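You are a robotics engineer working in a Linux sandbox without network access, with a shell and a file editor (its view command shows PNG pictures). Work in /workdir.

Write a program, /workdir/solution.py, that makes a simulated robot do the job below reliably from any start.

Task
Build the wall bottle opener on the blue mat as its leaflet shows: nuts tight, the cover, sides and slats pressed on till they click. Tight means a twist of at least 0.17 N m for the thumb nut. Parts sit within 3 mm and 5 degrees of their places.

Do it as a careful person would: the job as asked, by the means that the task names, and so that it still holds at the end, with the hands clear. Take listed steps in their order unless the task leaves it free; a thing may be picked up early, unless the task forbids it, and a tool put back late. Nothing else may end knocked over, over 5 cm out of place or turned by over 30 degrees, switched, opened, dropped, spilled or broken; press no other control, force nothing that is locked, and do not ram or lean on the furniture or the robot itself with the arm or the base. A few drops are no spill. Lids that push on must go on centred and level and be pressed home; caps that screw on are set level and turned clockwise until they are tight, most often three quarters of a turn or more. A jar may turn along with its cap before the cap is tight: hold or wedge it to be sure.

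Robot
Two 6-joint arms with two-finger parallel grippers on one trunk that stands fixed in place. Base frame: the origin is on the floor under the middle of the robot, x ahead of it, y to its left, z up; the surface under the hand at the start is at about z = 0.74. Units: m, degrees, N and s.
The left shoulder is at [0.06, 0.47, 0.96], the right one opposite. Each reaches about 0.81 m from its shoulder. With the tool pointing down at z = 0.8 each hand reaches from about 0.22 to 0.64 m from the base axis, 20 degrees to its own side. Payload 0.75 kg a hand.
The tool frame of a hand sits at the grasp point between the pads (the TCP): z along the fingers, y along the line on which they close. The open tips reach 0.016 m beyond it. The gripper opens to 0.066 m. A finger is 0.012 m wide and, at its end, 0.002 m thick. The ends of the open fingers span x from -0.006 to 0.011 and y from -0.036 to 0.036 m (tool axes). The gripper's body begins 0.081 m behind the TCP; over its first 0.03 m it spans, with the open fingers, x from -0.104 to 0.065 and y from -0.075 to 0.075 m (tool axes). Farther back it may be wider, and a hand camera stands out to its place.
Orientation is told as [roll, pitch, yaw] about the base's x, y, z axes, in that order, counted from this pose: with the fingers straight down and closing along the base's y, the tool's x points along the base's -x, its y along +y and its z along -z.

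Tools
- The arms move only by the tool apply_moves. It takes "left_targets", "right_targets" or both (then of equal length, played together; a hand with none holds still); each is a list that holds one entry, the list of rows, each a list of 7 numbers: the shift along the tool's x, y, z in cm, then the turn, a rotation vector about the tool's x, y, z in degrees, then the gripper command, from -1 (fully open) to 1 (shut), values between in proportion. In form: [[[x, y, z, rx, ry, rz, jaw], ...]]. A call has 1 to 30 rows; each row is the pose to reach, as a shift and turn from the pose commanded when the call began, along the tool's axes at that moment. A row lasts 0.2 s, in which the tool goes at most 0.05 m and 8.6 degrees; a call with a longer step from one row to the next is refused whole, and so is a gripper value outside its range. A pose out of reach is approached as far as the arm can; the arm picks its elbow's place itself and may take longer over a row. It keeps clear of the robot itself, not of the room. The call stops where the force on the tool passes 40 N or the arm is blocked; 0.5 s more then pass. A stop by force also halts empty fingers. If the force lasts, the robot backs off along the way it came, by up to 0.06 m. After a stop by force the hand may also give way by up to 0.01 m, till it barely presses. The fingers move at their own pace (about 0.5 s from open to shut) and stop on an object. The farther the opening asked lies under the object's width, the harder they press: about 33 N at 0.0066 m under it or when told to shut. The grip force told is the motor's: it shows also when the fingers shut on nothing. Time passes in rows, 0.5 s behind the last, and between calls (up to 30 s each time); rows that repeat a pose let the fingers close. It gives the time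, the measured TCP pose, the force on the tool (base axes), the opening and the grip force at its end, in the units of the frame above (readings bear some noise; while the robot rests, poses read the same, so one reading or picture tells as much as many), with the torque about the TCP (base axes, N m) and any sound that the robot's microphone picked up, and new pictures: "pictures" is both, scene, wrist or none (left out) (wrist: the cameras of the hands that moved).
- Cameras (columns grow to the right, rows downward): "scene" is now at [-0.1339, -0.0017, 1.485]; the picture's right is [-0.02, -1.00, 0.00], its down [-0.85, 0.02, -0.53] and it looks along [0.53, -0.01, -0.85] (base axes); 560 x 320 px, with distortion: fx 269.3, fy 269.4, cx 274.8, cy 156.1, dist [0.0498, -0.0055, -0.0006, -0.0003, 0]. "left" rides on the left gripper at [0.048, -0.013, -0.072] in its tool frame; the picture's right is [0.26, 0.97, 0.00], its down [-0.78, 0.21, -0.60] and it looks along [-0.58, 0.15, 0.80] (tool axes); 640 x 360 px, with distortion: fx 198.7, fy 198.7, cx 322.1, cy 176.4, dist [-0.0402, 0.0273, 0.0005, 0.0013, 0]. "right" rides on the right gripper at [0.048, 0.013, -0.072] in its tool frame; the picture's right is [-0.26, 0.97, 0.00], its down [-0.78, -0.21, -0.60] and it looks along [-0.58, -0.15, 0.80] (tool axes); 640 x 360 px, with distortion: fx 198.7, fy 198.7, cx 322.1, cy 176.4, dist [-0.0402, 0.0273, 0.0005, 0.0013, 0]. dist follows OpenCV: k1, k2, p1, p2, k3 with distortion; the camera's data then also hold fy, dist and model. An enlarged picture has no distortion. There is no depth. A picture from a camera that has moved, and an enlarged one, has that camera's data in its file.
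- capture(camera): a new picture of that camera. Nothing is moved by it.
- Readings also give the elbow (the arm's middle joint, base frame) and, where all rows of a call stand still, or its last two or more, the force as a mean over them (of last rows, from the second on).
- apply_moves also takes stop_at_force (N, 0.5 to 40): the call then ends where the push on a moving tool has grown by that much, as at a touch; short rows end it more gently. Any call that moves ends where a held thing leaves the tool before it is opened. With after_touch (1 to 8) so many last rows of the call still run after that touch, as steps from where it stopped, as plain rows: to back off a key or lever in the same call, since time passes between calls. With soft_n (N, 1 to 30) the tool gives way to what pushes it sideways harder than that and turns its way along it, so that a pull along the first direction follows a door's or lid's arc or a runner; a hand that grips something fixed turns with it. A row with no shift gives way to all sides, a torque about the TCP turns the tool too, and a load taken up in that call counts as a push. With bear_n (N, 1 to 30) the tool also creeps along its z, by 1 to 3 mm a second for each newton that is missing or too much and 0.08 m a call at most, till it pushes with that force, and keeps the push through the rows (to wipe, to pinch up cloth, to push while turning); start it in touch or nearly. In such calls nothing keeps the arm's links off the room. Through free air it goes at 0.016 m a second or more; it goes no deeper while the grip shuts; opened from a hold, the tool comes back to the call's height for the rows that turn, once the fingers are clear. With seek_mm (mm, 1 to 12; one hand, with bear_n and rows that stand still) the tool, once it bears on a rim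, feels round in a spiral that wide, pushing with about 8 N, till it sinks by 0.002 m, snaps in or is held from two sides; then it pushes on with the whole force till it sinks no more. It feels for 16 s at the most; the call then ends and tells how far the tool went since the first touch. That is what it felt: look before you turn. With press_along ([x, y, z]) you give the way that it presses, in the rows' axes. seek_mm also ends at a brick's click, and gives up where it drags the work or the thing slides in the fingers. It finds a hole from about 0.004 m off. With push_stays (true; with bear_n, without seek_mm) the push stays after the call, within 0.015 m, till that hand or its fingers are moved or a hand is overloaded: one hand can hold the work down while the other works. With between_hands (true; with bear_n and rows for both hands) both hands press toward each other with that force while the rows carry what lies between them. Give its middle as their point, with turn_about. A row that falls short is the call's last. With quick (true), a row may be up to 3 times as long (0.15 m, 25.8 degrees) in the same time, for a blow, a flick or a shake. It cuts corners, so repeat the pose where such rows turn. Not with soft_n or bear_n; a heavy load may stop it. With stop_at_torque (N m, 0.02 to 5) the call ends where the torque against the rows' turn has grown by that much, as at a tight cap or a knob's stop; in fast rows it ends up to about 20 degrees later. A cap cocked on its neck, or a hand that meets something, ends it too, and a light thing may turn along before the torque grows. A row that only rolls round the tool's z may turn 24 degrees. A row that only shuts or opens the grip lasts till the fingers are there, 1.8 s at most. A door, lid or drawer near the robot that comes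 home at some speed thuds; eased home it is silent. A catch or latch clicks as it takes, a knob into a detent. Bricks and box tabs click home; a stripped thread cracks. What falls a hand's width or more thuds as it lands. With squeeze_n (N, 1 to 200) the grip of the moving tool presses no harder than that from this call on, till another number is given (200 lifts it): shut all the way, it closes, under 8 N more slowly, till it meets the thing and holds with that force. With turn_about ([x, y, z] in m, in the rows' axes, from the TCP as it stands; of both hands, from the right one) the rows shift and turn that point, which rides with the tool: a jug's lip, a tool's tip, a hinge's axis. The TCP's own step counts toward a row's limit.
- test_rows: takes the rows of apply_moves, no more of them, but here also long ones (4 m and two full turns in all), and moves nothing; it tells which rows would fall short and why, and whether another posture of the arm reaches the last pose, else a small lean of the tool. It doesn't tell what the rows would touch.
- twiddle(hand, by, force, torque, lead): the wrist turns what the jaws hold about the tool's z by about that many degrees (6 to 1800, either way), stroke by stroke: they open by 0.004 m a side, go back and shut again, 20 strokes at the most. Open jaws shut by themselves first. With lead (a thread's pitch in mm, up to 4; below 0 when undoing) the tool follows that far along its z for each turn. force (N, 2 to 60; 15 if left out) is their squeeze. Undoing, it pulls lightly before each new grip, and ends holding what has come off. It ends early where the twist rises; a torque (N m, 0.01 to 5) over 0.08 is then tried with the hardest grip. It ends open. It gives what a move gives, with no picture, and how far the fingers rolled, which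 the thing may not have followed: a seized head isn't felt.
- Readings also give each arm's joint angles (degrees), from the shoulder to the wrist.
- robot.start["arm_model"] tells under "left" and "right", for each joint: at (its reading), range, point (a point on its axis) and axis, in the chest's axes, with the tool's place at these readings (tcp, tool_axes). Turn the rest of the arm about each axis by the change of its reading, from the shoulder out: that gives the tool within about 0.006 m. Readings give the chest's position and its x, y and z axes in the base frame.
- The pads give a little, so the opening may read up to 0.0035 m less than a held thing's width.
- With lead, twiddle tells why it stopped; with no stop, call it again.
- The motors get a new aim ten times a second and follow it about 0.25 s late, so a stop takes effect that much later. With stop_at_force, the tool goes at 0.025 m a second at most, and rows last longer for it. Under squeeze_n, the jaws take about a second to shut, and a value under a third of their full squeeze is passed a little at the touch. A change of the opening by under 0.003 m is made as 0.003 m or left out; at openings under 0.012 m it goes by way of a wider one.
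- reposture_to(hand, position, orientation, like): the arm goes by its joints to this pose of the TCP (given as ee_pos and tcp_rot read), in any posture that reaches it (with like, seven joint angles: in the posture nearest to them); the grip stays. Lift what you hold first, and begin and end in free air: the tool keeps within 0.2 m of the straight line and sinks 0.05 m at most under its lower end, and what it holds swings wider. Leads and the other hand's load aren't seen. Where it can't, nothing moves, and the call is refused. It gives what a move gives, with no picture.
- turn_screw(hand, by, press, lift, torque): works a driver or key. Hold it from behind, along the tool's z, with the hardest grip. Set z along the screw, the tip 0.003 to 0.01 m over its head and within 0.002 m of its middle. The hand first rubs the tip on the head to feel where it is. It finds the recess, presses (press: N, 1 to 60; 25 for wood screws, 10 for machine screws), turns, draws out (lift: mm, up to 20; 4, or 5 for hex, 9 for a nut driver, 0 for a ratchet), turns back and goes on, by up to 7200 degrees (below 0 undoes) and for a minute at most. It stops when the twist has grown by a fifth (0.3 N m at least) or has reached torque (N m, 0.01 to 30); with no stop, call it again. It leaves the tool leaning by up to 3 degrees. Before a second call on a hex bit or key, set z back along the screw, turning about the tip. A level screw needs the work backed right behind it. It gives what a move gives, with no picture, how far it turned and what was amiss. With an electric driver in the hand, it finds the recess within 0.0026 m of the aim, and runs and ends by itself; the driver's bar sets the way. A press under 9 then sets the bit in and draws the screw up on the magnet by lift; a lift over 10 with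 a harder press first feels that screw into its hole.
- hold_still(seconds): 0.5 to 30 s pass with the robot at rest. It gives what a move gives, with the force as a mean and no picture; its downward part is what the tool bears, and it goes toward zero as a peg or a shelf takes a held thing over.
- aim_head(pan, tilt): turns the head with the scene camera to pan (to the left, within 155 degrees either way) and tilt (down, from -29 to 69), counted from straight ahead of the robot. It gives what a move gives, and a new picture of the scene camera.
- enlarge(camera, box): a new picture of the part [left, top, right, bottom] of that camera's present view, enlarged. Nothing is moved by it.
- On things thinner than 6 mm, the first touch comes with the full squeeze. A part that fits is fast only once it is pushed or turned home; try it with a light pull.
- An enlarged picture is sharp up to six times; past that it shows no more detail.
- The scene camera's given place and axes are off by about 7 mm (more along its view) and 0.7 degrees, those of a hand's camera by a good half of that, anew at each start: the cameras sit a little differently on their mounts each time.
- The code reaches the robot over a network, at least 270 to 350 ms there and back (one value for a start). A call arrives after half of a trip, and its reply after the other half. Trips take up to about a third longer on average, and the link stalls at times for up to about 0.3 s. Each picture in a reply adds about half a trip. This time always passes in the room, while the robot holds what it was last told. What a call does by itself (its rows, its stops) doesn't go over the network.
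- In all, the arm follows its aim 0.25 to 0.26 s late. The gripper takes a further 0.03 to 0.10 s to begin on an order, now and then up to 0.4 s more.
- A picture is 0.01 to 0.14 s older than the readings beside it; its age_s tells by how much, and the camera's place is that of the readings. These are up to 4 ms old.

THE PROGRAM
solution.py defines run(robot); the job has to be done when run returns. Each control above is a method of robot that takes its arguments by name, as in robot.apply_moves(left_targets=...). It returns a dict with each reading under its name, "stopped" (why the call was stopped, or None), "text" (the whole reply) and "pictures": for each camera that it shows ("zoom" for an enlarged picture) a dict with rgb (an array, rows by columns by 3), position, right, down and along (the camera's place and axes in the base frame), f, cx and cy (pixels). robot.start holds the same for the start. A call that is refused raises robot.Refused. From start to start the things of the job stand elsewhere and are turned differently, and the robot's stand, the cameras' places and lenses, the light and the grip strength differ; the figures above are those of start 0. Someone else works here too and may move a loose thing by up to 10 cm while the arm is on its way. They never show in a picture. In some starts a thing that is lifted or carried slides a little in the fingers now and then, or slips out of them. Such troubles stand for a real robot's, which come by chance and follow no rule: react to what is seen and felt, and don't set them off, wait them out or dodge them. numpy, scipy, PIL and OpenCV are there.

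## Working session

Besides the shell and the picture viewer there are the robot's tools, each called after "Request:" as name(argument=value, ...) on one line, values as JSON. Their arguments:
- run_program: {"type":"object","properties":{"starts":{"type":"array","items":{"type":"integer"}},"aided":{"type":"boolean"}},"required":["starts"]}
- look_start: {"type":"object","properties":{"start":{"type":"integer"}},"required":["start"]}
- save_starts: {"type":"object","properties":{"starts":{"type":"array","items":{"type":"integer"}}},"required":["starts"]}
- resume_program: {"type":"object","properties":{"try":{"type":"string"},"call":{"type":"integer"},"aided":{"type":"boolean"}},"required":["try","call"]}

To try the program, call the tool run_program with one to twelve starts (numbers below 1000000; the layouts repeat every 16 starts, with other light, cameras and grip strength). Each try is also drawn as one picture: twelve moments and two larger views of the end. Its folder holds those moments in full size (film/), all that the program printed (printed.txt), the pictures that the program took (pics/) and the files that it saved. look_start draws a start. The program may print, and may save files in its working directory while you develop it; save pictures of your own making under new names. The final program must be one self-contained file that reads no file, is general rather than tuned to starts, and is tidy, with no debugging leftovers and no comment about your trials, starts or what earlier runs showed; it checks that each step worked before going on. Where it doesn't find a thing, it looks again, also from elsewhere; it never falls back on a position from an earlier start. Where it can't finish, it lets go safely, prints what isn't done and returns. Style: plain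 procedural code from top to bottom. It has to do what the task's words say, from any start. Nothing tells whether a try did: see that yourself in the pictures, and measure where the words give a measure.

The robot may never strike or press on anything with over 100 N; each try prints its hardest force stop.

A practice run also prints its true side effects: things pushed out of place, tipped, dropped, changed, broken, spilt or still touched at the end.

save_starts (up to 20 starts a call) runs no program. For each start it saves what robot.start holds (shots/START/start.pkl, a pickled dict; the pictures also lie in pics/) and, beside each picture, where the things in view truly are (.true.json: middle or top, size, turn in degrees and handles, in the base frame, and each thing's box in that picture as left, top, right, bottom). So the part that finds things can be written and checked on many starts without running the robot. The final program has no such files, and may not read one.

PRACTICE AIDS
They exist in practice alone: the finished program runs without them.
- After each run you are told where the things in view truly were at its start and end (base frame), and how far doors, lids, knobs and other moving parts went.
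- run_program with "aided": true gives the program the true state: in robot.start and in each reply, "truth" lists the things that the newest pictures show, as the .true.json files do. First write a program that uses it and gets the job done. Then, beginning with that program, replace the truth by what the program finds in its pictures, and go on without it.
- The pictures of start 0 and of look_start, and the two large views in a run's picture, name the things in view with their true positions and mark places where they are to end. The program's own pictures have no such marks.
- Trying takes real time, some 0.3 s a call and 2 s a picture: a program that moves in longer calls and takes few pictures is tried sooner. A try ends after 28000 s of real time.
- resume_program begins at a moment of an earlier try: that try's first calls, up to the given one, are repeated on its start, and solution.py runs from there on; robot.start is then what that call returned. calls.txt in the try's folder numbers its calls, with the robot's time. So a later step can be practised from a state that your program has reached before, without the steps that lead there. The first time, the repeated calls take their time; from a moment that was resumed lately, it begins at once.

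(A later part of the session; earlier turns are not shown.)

```bash
cd /workdir; cat src/g_skills.py src/h_run.py
```

```text
# ---------------------------------------------------------------- getting about and keeping track

HOMES = {'left': pose(DOWN, (0.25, 0.42, 1.05)), 'right': pose(DOWN, (0.25, -0.42, 1.05))}
KINDS = ('side', 'side', 'bottom', 'plinth', 'opener', 'slat', 'slat', 'cover', 'nut', 'nut', 'slug')
# Views for a hand's camera: the fingertips' place from the mat's middle, turn and lean. These are the
# left hand's; the right hand's are their mirror images.
FIRST_VIEWS = [((-0.14, 0.1, 0.17), 0, 0), ((-0.12, 0.08, 0.1), -50, 25), ((-0.1, 0.05, 0.09), -100, 30)]
MORE_VIEWS = [((-0.2, 0.05, 0.13), -90, 25), ((-0.03, 0.12, 0.12), 0, 30), ((-0.04, 0.16, 0.14), 40, 30), ((-0.2, 0.16, 0.15), 20, 0)]


def travel_to(job, arm, joints):
    path = plan_way(arm, joints, things(job))
    if path is None and joint_margin(joints_for(arm, raised(grip_pose(arm), 0.03))) > 0:
        move(arm, raised(grip_pose(arm), 0.03))
        path = plan_way(arm, joints, things(job))
    return path is not None and not follow(arm, path)['stopped']


def go_home(job, arm):
    home = joints_at(arm['hand'], HOMES[arm['hand']])
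    return np.abs(arm['joints'] - home).max() < 4 * DEG or travel_to(job, arm, home)


def travel(job, arm, goal):
    """Takes the fingers to a pose in free air, after the other arm has made room."""
    return all(go_home(job, other) for other in job['arms'] if other is not arm) and travel_to(job, arm, joints_for(arm, goal))


def go_to_view(job, arm, view):
    (x, y, z), turn, lean = view
    side = 1 if arm['hand'] == 'left' else -1
    goal = hand_pose(carry(job['bench']['pose'], np.array([x, y * side, z])), turn * side * DEG, lean * DEG)
    return joint_margin(joints_for(arm, goal)) > 0 and travel(job, arm, goal)


def missing(job):
    kinds = list(KINDS)
    for part in job['parts']:
        kinds.remove(part['kind'])
    return kinds


def find_missing(job, picture, screens=(), fallen=False):
    """Looks for each part whose place isn't known; for one that may have fallen, also on its side."""
    for kind in missing(job):
        angles = (0, *TIPPED.get(kind, ())) if fallen else (0,)
        found = [search(job, picture, kind, [*things(job), *screens], angle) for angle in angles]
        part = max(filter(None, found), key=lambda body: body['merit'], default=None)
        if part is not None:
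            job['parts'].append(dict(part, state='loose', askew=(3 if fallen else 0.1) * DEG))


def look_round(job, views, fallen=False):
    """Looks for the missing parts with the hands' cameras."""
    for arm, view in itertools.product(job['arms'], views):
        if missing(job) and go_to_view(job, arm, view):
            picture = look(job, arm)
            if picture is not None:
                find_missing(job, picture, [fingers_of(arm)], fallen)


def stands_there(job, picture, part):
    trial = dict(part)
    fine_fit([picture], [trial], things(job, part), [mover([trial], spread(0.002, 0.0005, 0, DEG))])
    return trial['seen'] <= 12 or merit_of(job, picture, trial, things(job, part)) > 0.3


def survey(job, lost=None):
    """Checks from above that all is where it was, and finds anew what isn't, first of all the lost part."""
    job['parts'] = [part for part in job['parts'] if part is not lost]
    for arm in job['arms']:
        go_home(job, arm)
    picture = overview(job, carry(job['bench']['pose'], grid(*AREA, 0.04).reshape(-1, 3)))
    board, built = job['board'], assembly(job)
    fits, before = [], [body['pose'] for body in built]
    for leeway in (0.004, 0.015, 0.05):
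        group = mover(built, spread(leeway, 0, 0, 4 * leeway))
        rough_fit(picture, built, things(job, *built), group)
        fits.append((fine_fit([picture], built, things(job, *built), [group])[0] - leeway, [body['pose'] for body in built]))
        for body, frame in zip(built, before):
            body['pose'] = frame
    match, poses = max(fits, key=lambda fit: fit[0])
    for body, frame in zip(built, poses if match > 0.4 else before):
        body['pose'] = frame
    board['stirred'] = True
    job['parts'] = [part for part in job['parts'] if part['state'] != 'loose' or stands_there(job, picture, part)]
    find_missing(job, picture, fallen=True)
    look_round(job, FIRST_VIEWS + MORE_VIEWS, fallen=True)


def get_ready(job):
    """Finds the board and the parts, and lets each arm learn its errors. Returns whether the board was found."""
    for arm in job['arms']:
        reposture(arm, joints_at(arm['hand'], HOMES[arm['hand']]))
    for pan, tilt in ((3, 50), (-6, 56), (10, 44)):
        job['robot'].aim_head(pan=pan, tilt=tilt)
        picture = overview(job, np.array([(x, y, TABLE) for x in (0.23, 0.74) for y in (-0.34, 0.44)]))
        given = picture['pose']
        if find_bench(job, picture):
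            break
    else:
        return False
    job['scene fix'] = picture['pose'] @ invert(given)
    job['board'].update(stirred=False, start=job['board']['pose'])
    find_missing(job, picture)
    for arm, view in itertools.product(job['arms'], FIRST_VIEWS):
        if go_to_view(job, arm, view):
            if view is FIRST_VIEWS[0]:
                measure_fingers(arm)
            picture = look(job, arm)
            if picture is not None:
                find_missing(job, picture, [fingers_of(arm)])
    look_round(job, MORE_VIEWS)
    return True


# ---------------------------------------------------------------- picking up and putting down

def squared(grip, kind):
    """The part's pose in the tool's frame once the fingers have squared it and drawn it to their middle."""
    axes = grip[:3, :3]
    faces = np.cross(axes[:, 2], np.cross((0, 1, 0), axes[:, 2])) if kind in ROUND else axes[:, np.abs(axes[1]).argmax()]
    turn = rotation(np.cross(faces * np.sign(faces[1]), (0, 1, 0)))
    grip = pose(turn, TIP - turn @ TIP) @ grip
    return pose(place=(0, -grip[1, 3], 0)) @ grip


def holds(arm, width):
    return width - 0.0045 < arm['gap'] < width + 0.002


def let_go(arm):
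    """Opens the fingers and lifts them clear."""
    set_opening(arm, min(FULL_OPENING, arm['gap'] + 0.01))
    arm['held'] = None
    move(arm, raised(grip_pose(arm), HOVER))


def take_hold(job, plan):
    """Looks at a thing from close by, and shuts the fingers on it. Returns whether they hold it."""
    arm, body = plan['arm'], plan['part']
    arm['opening'] = open_for(plan['width'])
    if not travel(job, arm, raised(body['pose'] @ plan['grasp'], HOVER)):
        return False
    if look(job, arm, body, body is not job['board']) is None:
        job['sought in vain'].append((body['kind'], middle_of(body)))
        return False
    goal = body['pose'] @ plan['grasp']
    for _ in range(3):
        move(arm, raised(goal, 0.012))
        move(arm, goal, 0.003)
        off = difference(goal, grip_pose(arm))
        if size(off[:2]) < 0.0025 and abs(off[2]) < 0.002:
            break
    if size(off[:3]) < 0.005:
        set_opening(arm, 0)
        if holds(arm, plan['width']):
            return True
        set_opening(arm, open_for(plan['width']))
    move(arm, raised(goal, HOVER))
    return False


def pick_up(job, plan):
    arm, part = plan['arm'], plan['part']
    if not take_hold(job, plan):
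        return False
    part.update(state='held', grip=squared(invert(grip_pose(arm)) @ part['pose'], part['kind']), width=plan['width'])
    part['came from'] = part['pose']
    arm.update(held=part, clicked=False)
    move(arm, raised(grip_pose(arm), HOVER))
    return holds(arm, plan['width'])


def carry_to(job, arm, goal):
    """Carries the held part to this pose. Returns whether it is still held, and seen well there."""
    part = arm['held']
    return (travel(job, arm, goal @ invert(part['grip'])) and holds(arm, part['width'])
            and any(look(job, arm) is not None for _ in range(2)))


def put_down(job, arm, rest):
    """Sets the held part down at a free place. Returns whether it is seen there afterwards."""
    part = arm['held']
    if not carry_to(job, arm, raised(rest, HOVER)):
        return False
    move(arm, raised(rest, 0.01) @ invert(part['grip']))
    move(arm, rest @ invert(part['grip']), 0.002)
    if (grip_pose(arm) @ part['grip'])[2, 3] > rest[2, 3] + 0.0015:
        bear(arm, rest @ invert(part['grip']), 2)
    part.update(state='loose', pose=rest, askew=0.5 * DEG)
    let_go(arm)
    return look(job, arm, part) is not None


def free_hand(job, arm):
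    """Empties a hand: at a free place if it can, else just over what is under it. Returns whether the part's place is known."""
    part = arm['held']
    if holds(arm, part['width']):
        rest = plan_rest(job, arm)
        if rest is not None and put_down(job, arm, rest):
            return True
    if arm['held'] is not None and holds(arm, part['width']):
        points = np.vstack([carry(part['grip'], part['shape']['corners']), *gripper_points(arm['hand'], arm['gap'])])
        way = flat(0, 0, 0) - np.arange(0, 0.2, 0.002)[:, None, None] * np.outer((0, 0, 1, 0), (0, 0, 0, 1))
        room = distance(placed(way @ grip_pose(arm), points), things(job)).min(1)
        move(arm, way[np.argmax(room < 0.003)] @ grip_pose(arm))
    if arm['held'] is not None:
        part['state'] = 'loose'
        let_go(arm)
    return False


def slide_board(job, plan):
    arm, board = plan['arm'], job['board']
    if not take_hold(job, plan):
        return False
    grasp = invert(board['pose']) @ grip_pose(arm)
    start, goal = grip_pose(arm), plan['goal'] @ grasp
    for _ in range(2):
        for frame in between(start, goal, 0.02):
            bear(arm, frame, 1)
        start, goal = goal, pose(place=np.clip((plan['goal'] @ grasp - grip_pose(arm))[:3, 3], -0.006, 0.006) * (1, 1, 0)) @ goal
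    reached = grip_pose(arm) @ invert(grasp)
    reached = flat(*reached[:2, 3], board['pose'][2, 3], yaw_of(reached))
    for body in assembly(job)[::-1]:
        body['pose'] = reached @ invert(board['pose']) @ body['pose']
    board['stirred'] = True
    ease(arm)
    let_go(arm)
    return look(job, arm) is not None


def ease(arm):
    """Takes the load off an arm that is in touch."""
    return follow(arm, np.linspace(arm['target'], arm['joints'], 4)[1:], free=False)


# ---------------------------------------------------------------- fitting the parts

# The height over its place at which a part meets its studs, ring, groove or pegs.
ENTRY = {'plinth': 0.029, 'opener': 0.019, 'nut': 0.014, 'slug': 0.008, 'cover': 0.008, 'bottom': 0.008, 'side': 0.0093, 'slat': 0.009}
CLICKING = ('cover', 'side', 'slat')
HALF_TONGUE = {'bottom': 0.036, 'side': 0.03}
# Where a fingertip can press on a part (mm).
TOPS = {'plinth': ((-25, 0, 10), (25, 0, 10)), 'opener': ((-34, 0, 5), (34, 0, 5)), 'slug': ((0, 0, 20),), 'nut': ((0, 0, 21),),
        'cover': ((0, 0, 26),), 'bottom': ((0, 0, 49),), 'side': ((0, 0, 52),), 'slat': ((0, 0, 10), (0, -30, 10), (0, 30, 10))}
TOUCH = 4
TIGHTENING = 0.22


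def held_at(job, part, offset):
    """The fingers' pose at which the held part has this pose in the frame of its place."""
    return job['board']['pose'] @ part['place'] @ offset @ invert(part['grip'])


def held_offset(job, arm):
    return invert(job['board']['pose'] @ arm['held']['place']) @ grip_pose(arm) @ arm['held']['grip']


def outward(part):
    """Which way along its y a panel's place faces away from the board's middle."""
    return np.sign(part['place'][:2, 1] @ part['place'][:2, 3])


def approach(job, arm):
    """Brings the held part over its place, after a look from where it doesn't hide that place."""
    part, board = arm['held'], job['board']
    over = flat(0, 0.004 * outward(part), 0.05) if part['kind'] == 'side' else flat(0, 0, max(0.03, ENTRY[part['kind']] + 0.014))
    over = part['place'] @ over
    ahead = -(over @ invert(part['grip']))[:3, 0] * (1, 1, 0)
    aside = pose(place=0.03 * ahead / size(ahead)) @ over
    if part['kind'] in ('plinth', 'opener') and reach_costs(arm, board['pose'] @ aside @ invert(part['grip'])) < 3:
        if not carry_to(job, arm, board['pose'] @ aside):
            return False
    elif not carry_to(job, arm, board['pose'] @ over):
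        return False
    move(arm, board['pose'] @ over @ invert(part['grip']))
    return True


def feel_for(job, arm, spots, point=np.zeros(3), tilt=np.eye(3)):
    """Leads a point of the held part over these spots of its mouth, in light touch, till it sinks in."""
    part = arm['held']
    entry, trim = ENTRY[part['kind']], np.zeros(2)

    def with_point_at(spot, height):
        return held_at(job, part, pose(tilt, np.r_[spot, height] + point - tilt @ point))
    move(arm, with_point_at(spots[0], entry + 0.007))
    if look(job, arm) is None:
        return False
    move(arm, with_point_at(spots[0], entry), 0.002)
    job['board']['stirred'] = True
    for spot in spots:
        for _ in range(3):
            bear(arm, with_point_at(spot + trim, entry), TOUCH, 3)
            place = carry(held_offset(job, arm), point) - point
            if place[2] < entry - 0.0025:
                return True
            miss = spot - place[:2]
            if size(miss) < 0.0008:
                break
            trim = np.clip(trim + np.clip(0.7 * miss, -0.0012, 0.0012), -0.004, 0.004)
    return False


def lower_onto(job, arm):
    """Puts the held part over its studs, ring or pegs and lowers it. Returns whether it went in."""
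    part = arm['held']
    turns = np.arange(12) * 1.15
    spots = np.vstack([(0, 0), np.linspace(0.0012, 0.003, 12)[:, None] * np.column_stack([np.cos(turns), np.sin(turns)])])
    if not feel_for(job, arm, spots):
        return False
    drop = 0.006 if part['kind'] == 'nut' else DROP.get(part['kind'], 0)
    height = held_offset(job, arm)[2, 3]
    for level in np.append(np.arange(height, drop + 0.005, -0.006), drop + 0.004):
        bear(arm, held_at(job, part, flat(0, 0, level)), 2.5)
    return look(job, arm) is not None and held_offset(job, arm)[2, 3] < min(drop + 0.005, ENTRY[part['kind']] - 0.002)


def hook_into(job, arm):
    """Puts one end of the held panel into its groove, draws it up to the groove's end and levels it.

    Returns whether both ends went in.
    """
    part = arm['held']
    end = 1 if carry(invert(part['grip']), TIP)[0] > 0 else -1
    corners = np.outer((end, -end), (HALF_TONGUE[part['kind']], 0, 0))
    spots = np.array([(-3 * end, y * outward(part)) for y in (2, 0.8, 0, -0.8, -1.5, 0, 1.5, 2.5, 0, -2.5)]) * MM
    if not feel_for(job, arm, spots, corners[0], about(1, 4.5 * DEG * end)):
        return False
    for _ in range(3):
        if look(job, arm) is None:
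            return False
        low, high = carry(held_offset(job, arm), corners) - corners
        if max(low[2], high[2]) < ENTRY[part['kind']] - 0.0015:
            return True
        if low[2] > ENTRY[part['kind']] - 0.0015:
            return False
        job['board']['stirred'] = True
        slope = np.arcsin((high[2] - low[2]) / size(corners[0] * 2))
        for share in (1, 1, 0.6, 0.2, -0.3):
            tilt = about(1, share * slope * end)
            spot = np.array([0.0025 * end, 0, ENTRY[part['kind']] - 0.003])
            bear(arm, held_at(job, part, pose(tilt, spot + corners[0] - tilt @ corners[0])), TOUCH - 1, 3)
    return False


def push_down(arm, goal, forces=(8, 13, 18, 23, 28, 32)):
    """Pushes down ever harder till something clicks, and eases off."""
    for force in forces:
        if arm['clicked'] or bear(arm, goal, force, 5)['stopped']:
            break
    ease(arm)


def press_on(job, part, top):
    """Presses a part home with the shut fingertips. Returns the arm that did; or None."""
    point = np.array(top) * MM + UP * 0.009
    plan = plan_touch(job, carry(part['pose'], point))
    if plan is None:
        return None
    arm, goal = plan
    touch = invert(part['pose']) @ goal
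    arm.update(opening=0, clicked=False)
    if not travel(job, arm, raised(goal, HOVER)):
        return None
    look(job, arm)
    move(arm, raised(part['pose'] @ touch, 0.01))
    move(arm, part['pose'] @ touch, 0.002)
    push_down(arm, raised(part['pose'] @ touch, -0.005), *[] if part['kind'] in CLICKING else [(3, 7)])
    move(arm, raised(part['pose'] @ touch, HOVER))
    set_opening(arm, STROKE_OPENING)
    return arm


def screw_tight(job, nut):
    """Turns a nut down its stud, stroke by stroke. Returns whether the twist rose enough with the nut seen down."""
    stroke = plan_stroke(job, nut)
    if stroke is None:
        return False
    arm, turns, lean = stroke
    arm['opening'] = STROKE_OPENING
    if not travel(job, arm, raised(hand_pose(nut_centre(job, nut), turns[0], lean), HOVER)):
        return False
    height, stops, misses = height_over_place(job, arm, nut, 0.007), 0, 0
    for count in range(1, int(4000 * DEG / np.ptp(turns))):
        grips = hand_pose(nut_centre(job, nut), turns, lean)
        move(arm, grips[0])
        set_opening(arm, 0)
        held, path = holds(arm, GRASPS['nut'][2] * MM), joints_for(arm, grips)
        arm['target'] = arm['joints']
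        stopped = held and 'torque' in str(follow(arm, path[1:], free=False, stop_at_torque=TIGHTENING)['stopped'])
        set_opening(arm, STROKE_OPENING)
        back = path[np.abs(path - arm['joints']).sum(1).argmin()::-2]
        follow(arm, np.vstack([back[1:], path[0]]), quick=True)
        if stopped or not held or count % 3 == 0:
            height = height_over_place(job, arm, nut, 0.007)
        stops, misses = (stops + 1) * stopped, misses + (not held)
        job['log']('stroke', count, held, stopped, height)
        if stops == 2 or misses == 3:
            break
    move(arm, raised(grip_pose(arm), HOVER))
    return stops == 2 and in_place(job, arm, nut)


def height_over_place(job, arm, part, lift=0.0):
    """Looks how far the highest end of a part that was let go stands over its place; None if it isn't seen there."""
    place = job['board']['pose'] @ part['place']
    part.update(state='set', lift=lift, pose=raised(place, lift / 2))
    job['board']['stirred'] = True
    seen = look(job, arm, part) is not None
    place, corners = job['board']['pose'] @ part['place'], part['shape']['corners']
    off, part['pose'] = carry(part['pose'], corners) - carry(place, corners), place
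    job['log']('over place', off.max(0) * 1e3, off.min(0) * 1e3)
    return off[:, 2].max() if seen else None


def in_place(job, arm, part, lift=0.0):
    """Looks, if need be from farther up too, whether a part sits at its place or up to the lift over it."""
    height = height_over_place(job, arm, part, lift + 0.002)
    if height is None and joint_margin(joints_for(arm, raised(grip_pose(arm), 0.025))) > 0:
        move(arm, raised(grip_pose(arm), 0.025))
        height = height_over_place(job, arm, part, lift + 0.002)
    return height is not None and height < 0.0023 + lift


def fit_part(job, arm):
    """Fits the held part. Returns whether it has clicked home or is seen at its place afterwards."""
    part = arm['held']
    kind = part['kind']
    for _ in range(3):
        if not approach(job, arm):
            return False
        if hook_into(job, arm) if kind in SLOTTED else lower_onto(job, arm):
            break
        ease(arm)
        move(arm, raised(grip_pose(arm), 0.02))
    else:
        return False
    push_down(arm, raised(grip_pose(arm), -0.003), *[] if kind in CLICKING else [()])
    let_go(arm)
    lift = 0.007 * (kind == 'nut')
    for top in TOPS[kind] * 2:
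        seen = in_place(job, arm, part, lift)
        if arm['clicked'] if kind in CLICKING else seen:
            return True
        arm = press_on(job, part, top) or arm
    return in_place(job, arm, part, lift)


# ---------------------------------------------------------------- the job

# The leaflet's steps: the part, and its place on the board (mm and degrees).
STEPS = [(kind, flat(u * MM, v * MM, z * MM, yaw * DEG)) for kind, u, v, z, yaw in (
    ('plinth', -90, 0, 20, 0), ('opener', -90, 0, 30, 0), ('nut', -135, 0, 35, 0), ('nut', -45, 0, 35, 0),
    ('slug', 16, 0, 20, 0), ('cover', 16, 0, 20, 0), ('bottom', 147.15, 0, 12, 90),
    ('side', 108, 43, 10.6, 0), ('side', 108, -43, 10.6, 0), ('slat', 137, 0, 62.6, 0), ('slat', 79, 0, 62.6, 0))]


def do_step(job, kind, place):
    """Brings a part of this kind to its place, making up for what goes wrong. Returns whether that step is done."""
    job['failures'] = 0
    for _ in range(16):
        plan = plan_step(job, kind, place)
        job['log']('PLAN', kind, plan and (plan['move'], plan['arm']['hand'], round(float(plan['cost']), 1), round(-np.arcsin(plan['grasp'][2, 0]) / DEG), np.round(carry(plan['grasp'], TIP) * 1e3)))
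        arm, part, worked = None, None, False
        if plan is None:
            job['sought in vain'].clear()
        elif plan['move'] == 'slide':
            worked = slide_board(job, plan)
        else:
            arm, part = plan['arm'], plan['part']
            part['place'] = invert(job['board']['pose']) @ plan['goal']
            if pick_up(job, plan):
                worked = put_down(job, arm, plan['goal']) if plan['move'] == 'rest' else fit_part(job, arm)
            if worked and plan['move'] == 'fit':
                return kind != 'nut' or any(screw_tight(job, part) for _ in range(2))
        if not worked:
            job['log']('FAILED', kind)
            job['failures'] += 1 if plan else 3
            known = arm is not None and arm['held'] is not None and free_hand(job, arm)
            if job['failures'] > 7:
                break
            survey(job, None if known else part)
    return False


def centre_board(job):
    """Slides the board back to the mat's middle if it has left that."""
    for _ in range(3):
        x, y = (invert(job['bench']['pose']) @ job['board']['pose'])[:2, 3]
        goals = [on_mat(job, x * share, y * share) for share in (0, 0.3, 0.6)]
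        if abs(x) < 0.02 and abs(y) < 0.017:
            return
        plan = next(filter(None, (plan_slide(job, goal) for goal in goals)), None)
        if plan is None:
            return
        if not slide_board(job, plan):
            survey(job)


def make_job(robot):
    return {'robot': robot, 'arms': [make_arm(robot, hand) for hand in HANDS], 'scene fix': np.eye(4), 'parts': [],
            'sought in vain': [], 'failures': 0, 'chance': np.random.default_rng(0)}


def run(robot):
    job = make_job(robot)
    left = list(STEPS)
    try:
        if not get_ready(job):
            print('Nothing is done: the board and the mat were not found.')
            return
        while left and do_step(job, *left[0]):
            left.pop(0)
        centre_board(job)
    except robot.Refused as refusal:
        print('The robot refused a call:', refusal)
    try:
        for arm in job['arms']:
            if arm['held'] is not None:
                free_hand(job, arm)
            go_home(job, arm)
    except robot.Refused as refusal:
        print('The hands could not be taken clear:', refusal)
    print('Not done: ' + ', '.join(kind for kind, _ in left) if left else 'The bottle opener is built.')
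```

View /workdir/start0/pics/000_scene.png

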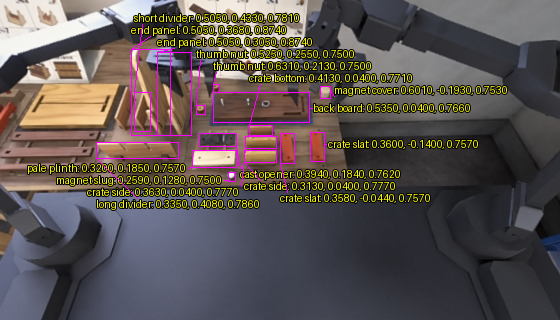

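```bash
cd /workdir; ls runs | tail -20; ls runs/027_start0 | head -30; ls runs/027_start0/*.png; cat ed.py; cat t_pl2.py; cat lay.py; cat t_nut.py
```

```text
016_start0
017_start0
018_start0
019_start0
020_start0
021_start0
022_start0
023_start0
024_start0
024_start3
025_start0
025_start3
026_start0
026_start3
027_start0
027_start1
027_start2
027_start3
027_start5
027_start6
L001.jpg
L001.pkl
L002.jpg
L002.pkl
L003.jpg
L003.pkl
L004.jpg
L004.pkl
L005.jpg
L005.pkl
L006.jpg
L006.pkl
L007.jpg
L007.pkl
L008.jpg
L008.pkl
L009.jpg
L009.pkl
L010.jpg
L010.pkl
L011.jpg
L011.pkl
L012.jpg
L012.pkl
L013.jpg
L013.pkl
L014.jpg
L014.pkl
L015.jpg
L015.pkl
runs/027_start0/film.png
def sub(p,*pairs):
    p='/workdir/src/'+p if '/' not in p else p
    s=open(p).read()
    for a,b in pairs:
        assert s.count(a)==1,(p,a,s.count(a))
        s=s.replace(a,b)
    open(p,'w').write(s)
def fn(p,name,new):
    import re
    p='/workdir/src/'+p;s=open(p).read()
    m=re.search(r'(?ms)^def %s\(.*?(?=^\S|\Z)'%name,s[:]) if 0 else None
    a=s.index('def %s('%name);m=re.search(r'\n\n\n(?=\S)|\n*\Z',s[a:]);b=a+m.start()
    s=s[:a]+new.strip('\n')+s[b:] if new else s[:a]+s[a+m.end():]
    open(p,'w').write(s)
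from lay import *
import main,sys
class R: start=pickle.load(open('shots/0/start.pkl','rb'))
def mk(s):
    B=layout(s);board=[b for b in B if b['kind']=='board'][0];c=[b for b in B if b['kind']=='bottom'][0]['pose']
    M=flat(c[0,3]+.122,c[1,3],TABLE)
    if sum(b['kind']=='nut' for b in B)<2:B.append({'kind':'nut','shape':SHAPES['nut'],'pose':flat(.501,.043,TABLE)})
    return dict(make_job(R),board=board,bench={'kind':'bench','shape':SHAPES['bench'],'pose':M},surroundings={'kind':'s','shape':SURROUNDINGS,'pose':M},parts=[dict(b,state='loose') for b in B if b is not board])
def through(job):
    out=[]
    for k,place in STEPS:
        o=''
        for i in range(3):
            pl=plan_step(job,k,place)
            if pl is None:o='---';p=[p for p in job['parts'] if p['kind']==k and p['state']=='loose'][0];p.update(pose=job['board']['pose']@place,state='set',place=place);break
            p=pl['part'];p['pose']=pl['goal']
            if pl['move']=='rest':o+='R';continue
            p.update(state='set',place=place);o+='%s%.0f'%(pl['arm']['hand'][0],pl['cost'])
            if k=='nut':a=plan_stroke(job,p);o+='~-' if a is None else '~%d'%((len(a[1])-1)//4)
            break
        out.append('%-6s'%o)
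    return ''.join(out)
if __name__=='__main__':
  main.plan_slide=lambda *a:None
  for s in map(int,sys.argv[1:]):
    job=mk(s);M=job['bench']['pose'];print(s,M[:2,3],(job['board']['pose'][:2,3]-M[:2,3])*1e3,np.round(yaw_of(job['board']['pose'])/DEG))
    for c in (None,(-19,-15),(-19,15),(-30,-30),(-30,30)):
        job=mk(s)
        if c:job['board']['pose']=on_mat(job,c[0]*MM,c[1]*MM)
        print('   %-11s'%str(c),through(job),flush=True)
from col import *
import json
def layout(s):
    seen=[]
    for f in glob.glob(f'shots/{s}/pics/*.true.json'):
        d=json.load(open(f));d=d['things'] if isinstance(d,dict) and 'things' in d else d
        for t in d:
            if t['name'] in NAMES and not any(o['name']==t['name'] and size(np.array(o['centre'])-t['centre'])<.003 for o in seen): seen.append(t)
    return truth_bodies(seen)
if __name__=='__main__':
    for s in range(16):
        B=sorted(layout(s),key=lambda b:b['kind'])
        print(s,' '.join('%s(%.0f,%.0f,%.0f%s)'%(b['kind'][:3],*(b['pose'][:3,3]*1e3-(0,0,740)),'' if b['kind'] in ROUND else ';%.0f'%(yaw_of(b['pose'])/DEG)) for b in B))
from lay import *
import sys
class R: start=pickle.load(open('shots/0/start.pkl','rb'))
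arm=make_arm(R,'left')
for s in(4,12,14):
    B=layout(s);board=[b for b in B if b['kind']=='board'][0];c=[b for b in B if b['kind']=='bottom'][0]['pose'];M=flat(c[0,3]+.122,c[1,3],TABLE)
    nut=max([b for b in B if b['kind']=='nut'],key=lambda b:b['pose'][0,3]);print(s,(nut['pose'][:3,3]-M[:3,3])*1e3)
    sur={'shape':SURROUNDINGS,'pose':M};rest=[b for b in B if b is not nut]
    R_=[]
    for t in range(0,360,10):
        for l in range(-60,80,5):
            g=hand_pose(nut['pose'][:3,3]+(0,0,.014),t*DEG,l*DEG);G=np.array([g,raised(g,HOVER)]);m=joint_margin(joints_for(arm,G)).min()
            if m>0:
                a=clearance(arm,G,.038,[sur]);b=clearance(arm,G,.038,rest);R_.append((min(a[1].min(),b[1].min(),2*a[0].min()+.002),t,l,m/DEG,a[0].min()*1e3,a[1].min()*1e3,b[0].min()*1e3,b[1].min()*1e3))
    for r in sorted(R_,reverse=True)[:6]:print('  ',np.round(r[1:],1))
    for f in glob.glob(f'shots/{s}/pics/*scene.true.json'):
        d=json.load(open(f));d=d['things'] if isinstance(d,dict) and 'things' in d else d
        print([(t['name'],np.round((np.array(t['centre'])-M[:3,3])*1e3).tolist(),t.get('size')) for t in d if t['name'] not in NAMES])
```

View /workdir/runs/027_start0/film.png

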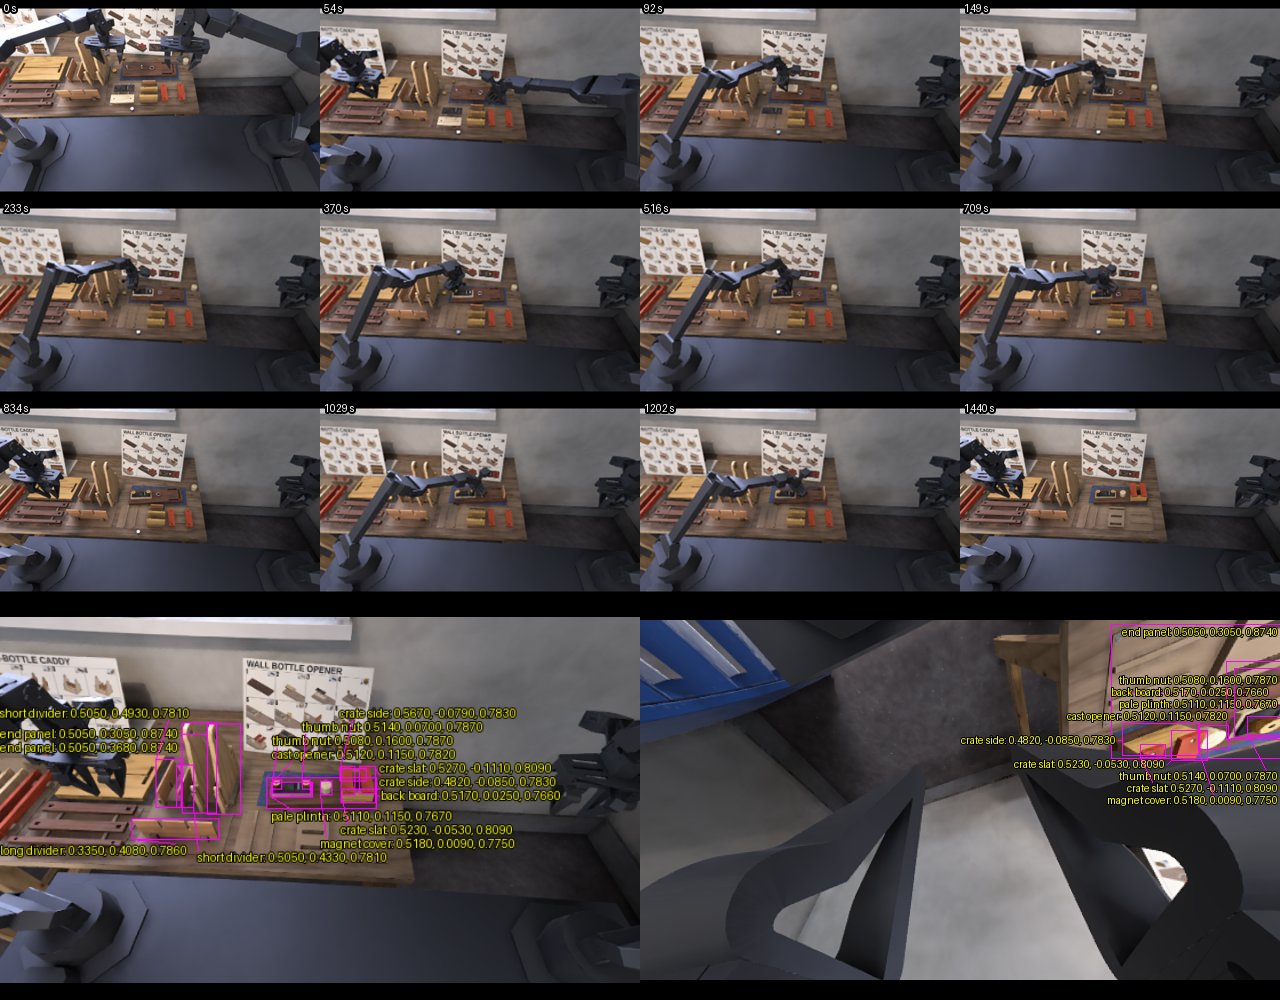

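```bash
cd /workdir; cat runs/027_start0/printed.txt | cut -c1-600; ls runs/027_start0/s*.pkl; python3 lay.py; grep -n -A70 "PLAN nut" runs/027_start0/log.txt | head -100 | cut -c1-170
```

```text
0 plinth True 75s; 1 opener True 54s; 2 nut True 402s; 3 nut True 458s; 4 slug True 203s; 5 cover True 73s; 6 bottom True 87s; 7 side True 547s; 8 side True 89s; 9 slat True 70s; 10 slat True 68s; cpu 57
runs/027_start0/s0_34.pkl
runs/027_start0/s10_829.pkl
runs/027_start0/s11_856.pkl
runs/027_start0/s1_65.pkl
runs/027_start0/s2_90.pkl
runs/027_start0/s3_229.pkl
runs/027_start0/s4_395.pkl
runs/027_start0/s5_498.pkl
runs/027_start0/s6_525.pkl
runs/027_start0/s7_562.pkl
runs/027_start0/s8_763.pkl
runs/027_start0/s9_799.pkl
0 boa(535,40,2;-90) bot(413,40,6;-90) cov(601,-193,0) nut(631,213,-0) nut(525,255,-0) ope(394,184,12;-89) pli(320,185,12;-90) sid(313,40,6;-90) sid(363,40,6;-90) sla(358,-44,12;-86) sla(360,-140,12;-90) slu(259,128,0)
1 boa(535,140,2;-90) bot(413,140,6;-90) cov(538,-87,0) nut(490,344,-0) nut(560,352,-0) ope(391,263,12;-87) pli(320,285,12;-90) sid(313,140,6;-90) sid(363,140,6;-90) sla(358,19,12;-90) sla(363,-35,12;-90) slu(406,-85,0)
2 boa(585,40,2;-90) bot(463,40,6;-90) cov(673,-207,0) nut(508,256,-0) ope(467,163,12;-55) pli(370,185,12;-90) sid(363,40,6;-90) sid(413,40,6;-90) sla(412,-78,12;-97) sla(413,-135,12;-90) slu(613,-174,0)
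3 boa(535,40,2;-90) bot(413,40,6;-90) cov(482,-200,0) nut(479,262,-0) nut(590,262,-0) ope(394,166,12;-85) pli(320,185,12;-90) sid(313,40,6;-90) sid(363,40,6;-90) sla(363,-57,12;-93) sla(362,-138,12;-90) slu(340,-203,0)
4 boa(571,-33,2;-93) bot(463,-10,6;-90) cov(561,-251,0) nut(520,181,-0) nut(661,188,-0) ope(453,135,12;-90) pli(370,135,12;-90) sid(363,-10,6;-90) sid(413,-10,6;-90) sla(413,-102,12;-84) sla(412,-185,12;-90) slu(423,-243,0)
5 boa(585,140,2;-90) bot(463,140,6;-90) cov(516,-97,0) nut(540,354,-0) nut(656,350,-0) ope(440,283,12;-91) pli(370,285,12;-90) sid(363,140,6;-90) sid(413,140,6;-90) sla(413,29,12;-86) sla(413,-35,12;-90) slu(324,100,0)
6 boa(535,40,2;-90) bot(413,40,6;-90) cov(571,-213,0) nut(551,249,-0) nut(453,105,0) ope(397,186,12;-90) pli(320,185,12;-90) sid(313,40,6;-90) sid(363,40,6;-90) sla(363,-65,12;-90) sla(358,-126,12;-91) slu(274,-68,0)
7 boa(585,90,2;-90) bot(463,90,6;-90) cov(617,-149,0) nut(423,324,-0) nut(514,292,-0) ope(453,235,12;-90) pli(370,235,12;-90) sid(363,90,6;-90) sid(413,90,6;-90) sla(412,-3,12;-89) sla(411,-90,12;-91) slu(544,-113,0)
8 boa(535,140,2;-90) bot(413,140,6;-90) cov(574,-90,0) nut(265,128,-0) nut(575,356,-0) ope(388,266,12;-85) pli(320,285,12;-90) sid(313,140,6;-90) sid(363,140,6;-90) sla(363,23,12;-85) sla(359,-44,12;-88) slu(510,-77,0)
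9 boa(585,90,2;-90) bot(463,90,6;-90) cov(681,-135,0) nut(544,294,-0) nut(690,277,-0) ope(446,218,12;-87) pli(370,235,12;-90) sid(363,90,6;-90) sid(413,90,6;-90) sla(410,1,12;-81) sla(411,-80,12;-85) slu(497,-157,0)
10 boa(542,32,2;96) bot(413,40,6;-90) cov(592,-193,0) nut(533,255,-0) nut(584,249,-0) ope(403,185,12;-90) pli(320,185,12;-90) sid(313,40,6;-90) sid(363,40,6;-90) sla(362,-60,12;-92) sla(359,-137,12;-94) slu(362,-198,0)
11 boa(535,140,2;-90) bot(413,140,6;-90) cov(535,-100,0) nut(647,330,-0) nut(545,362,-0) ope(384,267,12;-91) pli(320,285,12;-90) sid(313,140,6;-90) sid(363,140,6;-90) sla(363,55,12;-92) sla(367,-33,12;-90) slu(591,-93,0)
12 boa(561,-73,2;-91) bot(413,-60,6;-90) cov(492,-304,0) nut(656,173,-0) nut(560,142,-0) ope(426,84,12;-20) pli(320,85,12;-90) sid(313,-60,6;-90) sid(363,-60,6;-90) sla(363,-165,12;-90) sla(363,-235,12;-90) slu(463,-114,2)
13 boa(535,40,2;-90) bot(413,40,6;-90) cov(522,-182,0) nut(513,255,-0) nut(621,256,-0) ope(399,166,12;-89) pli(320,185,12;-90) sid(313,40,6;-90) sid(363,40,6;-90) sla(361,-74,12;-91) sla(363,-135,12;-90) slu(363,-197,0)
14 boa(535,40,2;-90) bot(413,40,6;-90) cov(599,-174,0) nut(503,261,-0) nut(680,319,-0) ope(395,173,12;-103) pli(320,185,12;-90) sid(313,40,6;-90) sid(363,40,6;-90) sla(363,-52,12;-86) sla(359,-105,12;-90) slu(355,-197,0)
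15 boa(535,-10,2;-90) bot(413,-10,6;-90) cov(484,-228,0) nut(514,201,-0) nut(573,201,-0) ope(393,135,12;-91) pli(314,136,12;-90) sid(313,-10,6;-90) sid(363,-10,6;-90) sla(360,-104,12;-80) sla(363,-185,12;-90) slu(450,-63,1)
36:#90 PLAN nut ('fit', 'left', 1.6, 30, array([-0., -0., 12.]))
37-#90 take_hold
38- #94 L17 ok x1 m0.76 brd 0.94/17 cam 0.9/0.1 nut 0.75/248 true [-169.  101.    8.] err [-1.3 -0.4 -0.3] tilt 0/0
39-#101 L18 ok x1 m0.73 brd 0.68/235 cam 1.0/0.5 nut 0.80/251 true [-134.    2.   82.] err [ 0.2 -0.9  0.2] tilt 0/1 at [ 1.7 -0.9 36.7  0.1 -0.1  0.6]
40-#102 lower_onto
41- #105 L19 ok x2 m0.68 brd 0.61/234 cam 0.2/0.1 nut 0.81/251 true [-135.    0.   66.] err [ 0.5 -0.4  0.5] tilt 0/1 at [ 0.1 -0.4 21.   0.3 -0.1  0.1]
42- #107   bear 4 [-1.  -0.3 12.2 -0.2  0.2 -0.1] [1.7, -1.3, 2.2]
43- #108   bear 4 [-0.5 -0.  11.4  0.2  0.4 -0.2] [-0.7, -0.4, 3.5]
44- #109   bear 2.5 [-1.1 -0.4 10.2 -0.   0.2  0.1] [6.5, -4.7, -0.4]
45- #110   bear 2.5 [-1.4 -0.4  8.1 -0.2  0.   0. ] [-5.9, 5.4, 3.3]
46- #112 L20 ok x2 m0.65 brd 0.65/183 cam 0.3/0.1 nut 0.59/254 true [-135.   -1.   53.] err [ 0.8 -0.8  1. ] tilt 2/1 at [-1.1 -0.9  8.5  0.6 -1.3  0.1]
47-#112 push_down
48-#117 L21 ok x1 m0.73 brd 0.67/177 cam 0.5/0.2 nut 0.77/248 true [-135.    0.   51.] err [ 0.7 -0.1  0.6] tilt 0/0
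49-#117 over place [ 0.29 -0.65  6.23] [ 0.16 -0.78  6.03]
50-#117 screw_tight
51- #120 L22 ok x1 m0.77 brd 0.81/128 cam 1.3/0.3 nut 0.68/229 true [-135.    0.   51.] err [ 0.3 -0.3 -0.1] tilt 0/0
52- #120 over place [ 0.13 -0.31  5.46] [ 0.06 -0.33  5.38]
53- #126 stroke 1 True False 0.005464960872367253
54- #132 stroke 2 True False 0.005464960872367253
55- #140 L23 ok x1 m0.77 brd 0.59/107 cam 0.6/0.2 nut 0.73/251 true [-135.    1.   50.] err [-0.1 -1.2 -0.4] tilt 0/0
56- #140 over place [-0.49  0.15  4.15] [-0.58  0.14  4.06]
57- #140 stroke 3 True False 0.004151741045984592
58- #146 stroke 4 True False 0.004151741045984592
59- #152 stroke 5 True False 0.004151741045984592
60- #160 L24 ok x1 m0.74 brd 0.63/108 cam 0.3/0.0 nut 0.72/251 true [-135.   -0.   49.] err [ 0.  -0.2 -0.4] tilt 0/0
61- #160 over place [-0.5   0.06  3.12] [-0.57  0.01  3.02]
62- #160 stroke 6 True False 0.0031213384358588225
63- #166 stroke 7 True False 0.0031213384358588225
64- #172 stroke 8 True False 0.0031213384358588225
65- #180 L25 ok x1 m0.76 brd 0.60/111 cam 0.5/0.0 nut 0.68/251 true [-135.   -1.   48.] err [ 0.1  0.4 -0.9] tilt 0/0
66- #180 over place [-0.56  0.1   1.66] [-0.57  0.07  1.63]
67- #180 stroke 9 True False 0.0016576955612261912
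68- #186 stroke 10 True False 0.0016576955612261912
69- #192 stroke 11 True False 0.0016576955612261912
70- #200 L26 ok x1 m0.80 brd 0.66/113 cam 0.3/0.1 nut 0.73/250 true [-135.   -1.   46.] err [ 0.3  0.2 -0.2] tilt 0/0
71- #200 over place [-0.36  0.11  0.36] [-0.39  0.07  0.3 ]
72- #200 stroke 12 True False 0.0003552342010293419
73- #206 stroke 13 True False 0.0003552342010293419
74- #212 stroke 14 True False 0.0003552342010293419
75- #215 !! None stopped in row 13 (left hand): the torque grew by the amount asked; the commanded pose is now the measured one []
76- #219 L27 ok x1 m0.80 brd 0.67/111 cam 0.3/0.1 nut 0.73/248 true [-135.   -0.   45.] err [-0.5 -0.3 -0. ] tilt 0/0
77- #219 over place [-0.53  0.03 -0.48] [-0.58  0.   -0.54]
78- #219 stroke 15 True True -0.000479651096417566
79- #222 !! None stopped in row 3 (left hand): the torque grew by the amount asked; the commanded pose is now the measured one []
80- #226 L28 ok x1 m0.79 brd 0.69/107 cam 0.3/0.0 nut 0.72/249 true [-135.   -1.   45.] err [-0.5  0.8 -0.1] tilt 0/0
81- #226 over place [-0.49  0.12 -0.58] [-0.54  0.07 -0.65]
82- #226 stroke 16 True True -0.0005763178179519768
83- #229 L29 ok x1 m0.78 brd 0.66/136 cam 1.1/0.1 nut 0.69/221 true [-135.   -1.   45.] err [-0.4  0.9 -0.3] tilt 0/0
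84- #229 over place [-0.3   0.08 -0.7 ] [-0.47  0.01 -0.9 ]
85:#229 PLAN nut ('fit', 'left', 3.5, -20, array([ 0.,  0., 12.]))
86-#229 take_hold
87- #233 L30 ok x1 m0.78 brd 0.92/70 cam 0.7/0.2 nut 0.72/177 true [-210.   19.    8.] err [ 0.4  1.  -0.2] tilt 0/0
88-#242 L31 ok x1 m0.77 brd 0.72/234 cam 0.7/0.3 nut 0.70/187 true [-49.   0.  74.] err [-0.1 -0.3 -1.1] tilt 3/0 at [-1.5 -4.5 27.4 -2.5  0.2  0. ]
89-#243 lower_onto
90- #246 L32 ok x1 m0.78 brd 0.73/238 cam 0.1/0.0 nut 0.70/194 true [-46.   2.  68.] err [ 0.5 -0.3 -0.2] tilt 1/2 at [-1.9  0.3 22.3  1.2  0.2  0.1]
91- #248   bear 4 [-0.7 -0.1 13.7  0.1  0.2  0.3] [5.8, -3.3, 8.0]
92- #249   bear 4 [-0.5 -0.3 13.8  0.1  0.4  0.5] [12.1, -6.7, -0.2]
93- #250   bear 4 [-0.3 -0.9 13.5  0.2  0.4  0.5] [5.5, -2.5, 0.4]
94- #251   bear 4 [ 0.3 -1.3 13.8 -0.   0.3  0.4] [-6.6, 7.0, 3.7]
95- #252   bear 4 [ 2.3 -0.2  8.6 -0.4  0.2  0.2] [-8.7, 8.1, 1.8]
96- #253   bear 2.5 [ 1.8 -0.6  7.7 -0.1 -0.2 -0.1] [8.1, -6.9, -0.3]
97- #255 L33 ok x1 m0.79 brd 0.72/244 cam 0.3/0.1 nut 0.69/194 true [-45.  -0.  53.] err [-0.3 -0.5 -0.6] tilt 1/1 at [ 0.4 -0.5  6.9  0.6 -0.2 -0.1]
98-#255 push_down
99-#260 L34 ok x1 m0.77 brd 0.74/242 cam 0.6/0.0 nut 0.72/169 true [-45.  -0.  51.] err [ 0.3 -0.3 -0.2] tilt 1/0
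100-#260 over place [-0.28 -0.05  5.44] [-0.43 -0.25  5.17]
101-#260 screw_tight
102- #264 L35 ok x1 m0.75 brd 0.74/414 cam 0.4/0.1 nut 0.78/241 true [-45.  -0.  51.] err [0.1 0.2 0.2] tilt 0/0
103- #264 over place [0.09 0.12 5.71] [0.08 0.08 5.67]
104- #269 stroke 1 True False 0.005708973171927645
105- #274 stroke 2 True False 0.005708973171927645
106- #281 L36 ok x1 m0.71 brd 0.68/355 cam 0.3/0.1 nut 0.78/259 true [-44.  -0.  50.] err [-0.8  0.3  0.6] tilt 0/0
107- #281 over place [-0.03  0.12  5.14] [-0.11  0.11  5.04]
108- #281 stroke 3 True False 0.005137572558748138
109- #286 stroke 4 True False 0.005137572558748138
110- #291 stroke 5 True False 0.005137572558748138
111- #298 L37 ok x1 m0.71 brd 0.69/355 cam 0.3/0.1 nut 0.79/257 true [-45.  -0.  49.] err [0.1 0.4 0.6] tilt 0/0
112- #298 over place [0.15 0.18 4.16] [0.06 0.18 4.07]
113- #298 stroke 6 True False 0.004163819377846489
114- #303 stroke 7 True False 0.004163819377846489
115- #308 stroke 8 True False 0.004163819377846489
116- #315 L38 ok x1 m0.73 brd 0.71/350 cam 0.1/0.0 nut 0.79/254 true [-45.  -0.  48.] err [0.1 0.4 0.5] tilt 0/0
117- #315 over place [0.18 0.22 3.11] [0.08 0.17 2.99]
118- #315 stroke 9 True False 0.0031093070770982223
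119- #320 stroke 10 True False 0.0031093070770982223
120- #325 stroke 11 True False 0.0031093070770982223
121- #332 L39 ok x1 m0.74 brd 0.72/359 cam 0.3/0.1 nut 0.78/256 true [-45.   1.  47.] err [ 0.1 -0.4  0.6] tilt 0/0
122- #332 over place [0.16 0.21 2.2 ] [0.06 0.19 2.07]
123- #332 stroke 12 True False 0.002195255668102858
124- #337 stroke 13 True False 0.002195255668102858
125- #342 stroke 14 True False 0.002195255668102858
126- #349 L40 ok x1 m0.74 brd 0.71/356 cam 0.1/0.0 nut 0.81/256 true [-45.  -0.  46.] err [0.2 0.6 0.6] tilt 0/0
127- #349 over place [0.13 0.19 1.11] [0.07 0.15 1.03]
128- #349 stroke 15 True False 0.0011105180931910708
129- #354 stroke 16 True False 0.0011105180931910708
130- #359 stroke 17 True False 0.0011105180931910708
131- #366 L41 ok x1 m0.74 brd 0.72/358 cam 0.3/0.0 nut 0.79/253 true [-45.   1.  45.] err [ 0.2 -0.3  0.6] tilt 0/0
132- #366 over place [0.26 0.1  0.11] [0.19 0.06 0.02]
133- #366 stroke 18 True False 0.00011039557223357921
134- #369 !! None stopped in row 6 (left hand): the torque grew by the amount asked; the commanded pose is now the measured one []
135- #373 L42 ok x1 m0.73 brd 0.73/358 cam 0.1/0.1 nut 0.79/254 true [-44.   0.  45.] err [-0.9 -0.   0.3] tilt 0/0
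```

```bash
cd /workdir; ls v | head -80; ls runs; ls runs/001_start0 runs/001_start0/pics | head -40; cat shots/4/pics/000_scene.true.json | head -c 2500
```

```text
a.png
b.png
002_start1
003_start10
004_start0
005_start0
005_start14
006_start0
007_start10
007_start12
007_start15
007_start2
007_start4
007_start9
008_start0
009_start0
010_start0
011_start0
011_start2
012_start0
013_start0
014_start0
014_start2
015_start0
016_start0
017_start0
018_start0
019_start0
020_start0
021_start0
022_start0
023_start0
024_start0
024_start3
025_start0
025_start3
026_start0
026_start3
027_start0
027_start1
027_start2
027_start3
027_start5
027_start6
{"time_s": 0.0, "things": [{"name": "back board", "centre": [0.571, -0.033, 0.766], "size": [0.33, 0.112, 0.049], "yaw": -93.0, "tilt": 0, "foot_top_z": [0.742, 0.791], "box": [202, 81, 286, 115]}, {"name": "pale plinth", "centre": [0.37, 0.135, 0.757], "size": [0.128, 0.052, 0.01], "yaw": -90.0, "tilt": 0, "foot_top_z": [0.752, 0.762], "box": [188, 135, 226, 154]}, {"name": "cast opener", "centre": [0.453, 0.135, 0.762], "size": [0.116, 0.042, 0.02], "yaw": -90.0, "tilt": 0, "foot_top_z": [0.752, 0.772], "box": [190, 120, 222, 134]}, {"name": "crate bottom", "centre": [0.463, -0.01, 0.771], "size": [0.072, 0.008, 0.049], "yaw": -90.0, "tilt": 0, "foot_top_z": [0.747, 0.796], "box": [232, 108, 251, 121]}, {"name": "magnet slug", "centre": [0.423, -0.243, 0.75], "size": [0.02, 0.02, 0.02], "yaw": -46.0, "tilt": 0, "foot_top_z": [0.74, 0.76], "box": [300, 113, 305, 120]}, {"name": "thumb nut", "centre": [0.52, 0.181, 0.75], "size": [0.024, 0.024, 0.021], "yaw": 158.0, "tilt": 0, "foot_top_z": [0.74, 0.761], "box": [189, 112, 195, 120]}, {"name": "crate side", "centre": [0.363, -0.01, 0.777], "size": [0.096, 0.012, 0.061], "yaw": -90.0, "tilt":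 0, "foot_top_z": [0.747, 0.808], "box": [231, 128, 260, 142]}, {"name": "crate slat", "centre": [0.413, -0.102, 0.757], "size": [0.034, 0.108, 0.01], "yaw": -84.0, "tilt": 0, "foot_top_z": [0.752, 0.762], "box": [259, 112, 276, 136]}, {"name": "thumb nut", "centre": [0.661, 0.188, 0.75], "size": [0.024, 0.024, 0.021], "yaw": -49.0, "tilt": 0, "foot_top_z": [0.74, 0.761]}, {"name": "crate side", "centre": [0.413, -0.01, 0.777], "size": [0.096, 0.012, 0.061], "yaw": -90.0, "tilt": 0, "foot_top_z": [0.747, 0.808], "box": [230, 117, 257, 131]}, {"name": "crate slat", "centre": [0.412, -0.185, 0.757], "size": [0.034, 0.108, 0.01], "yaw": -90.0, "tilt": 0, "foot_top_z": [0.752, 0.762], "box": [282, 108, 297, 132]}, {"name": "magnet cover", "centre": [0.561, -0.251, 0.753], "size": [0.036, 0.036, 0.026], "yaw": -58.0, "tilt": 0, "foot_top_z": [0.74, 0.766], "box": [291, 85, 301, 96]}, {"name": "end panel", "centre": [0.555, 0.254, 0.874], "size": [0.19, 0.012, 0.256], "yaw": 0.0, "tilt": 0, "foot_top_z": [0.746, 1.002], "box": [137, 55, 174, 130]}, {"name": "long divider", "centre": [0.385, 0.357, 0.786], "size": [0.21, 0.006, 0.076], "yaw": -90.0, "tilt": 0, "foot_top_z": [0.748, 0.824], "box": [97, 135, 174, 160]}, {"name": "end panel", "centre": [0.555, 0.318, 0.874], "size": [0.19, 0.012, 0.256], "yaw": 0.0, "tilt": 0, "fls: cannot access 'runs/001_start0': No such file or directory
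ls: cannot access 'runs/001_start0/pics': No such file or directory
```

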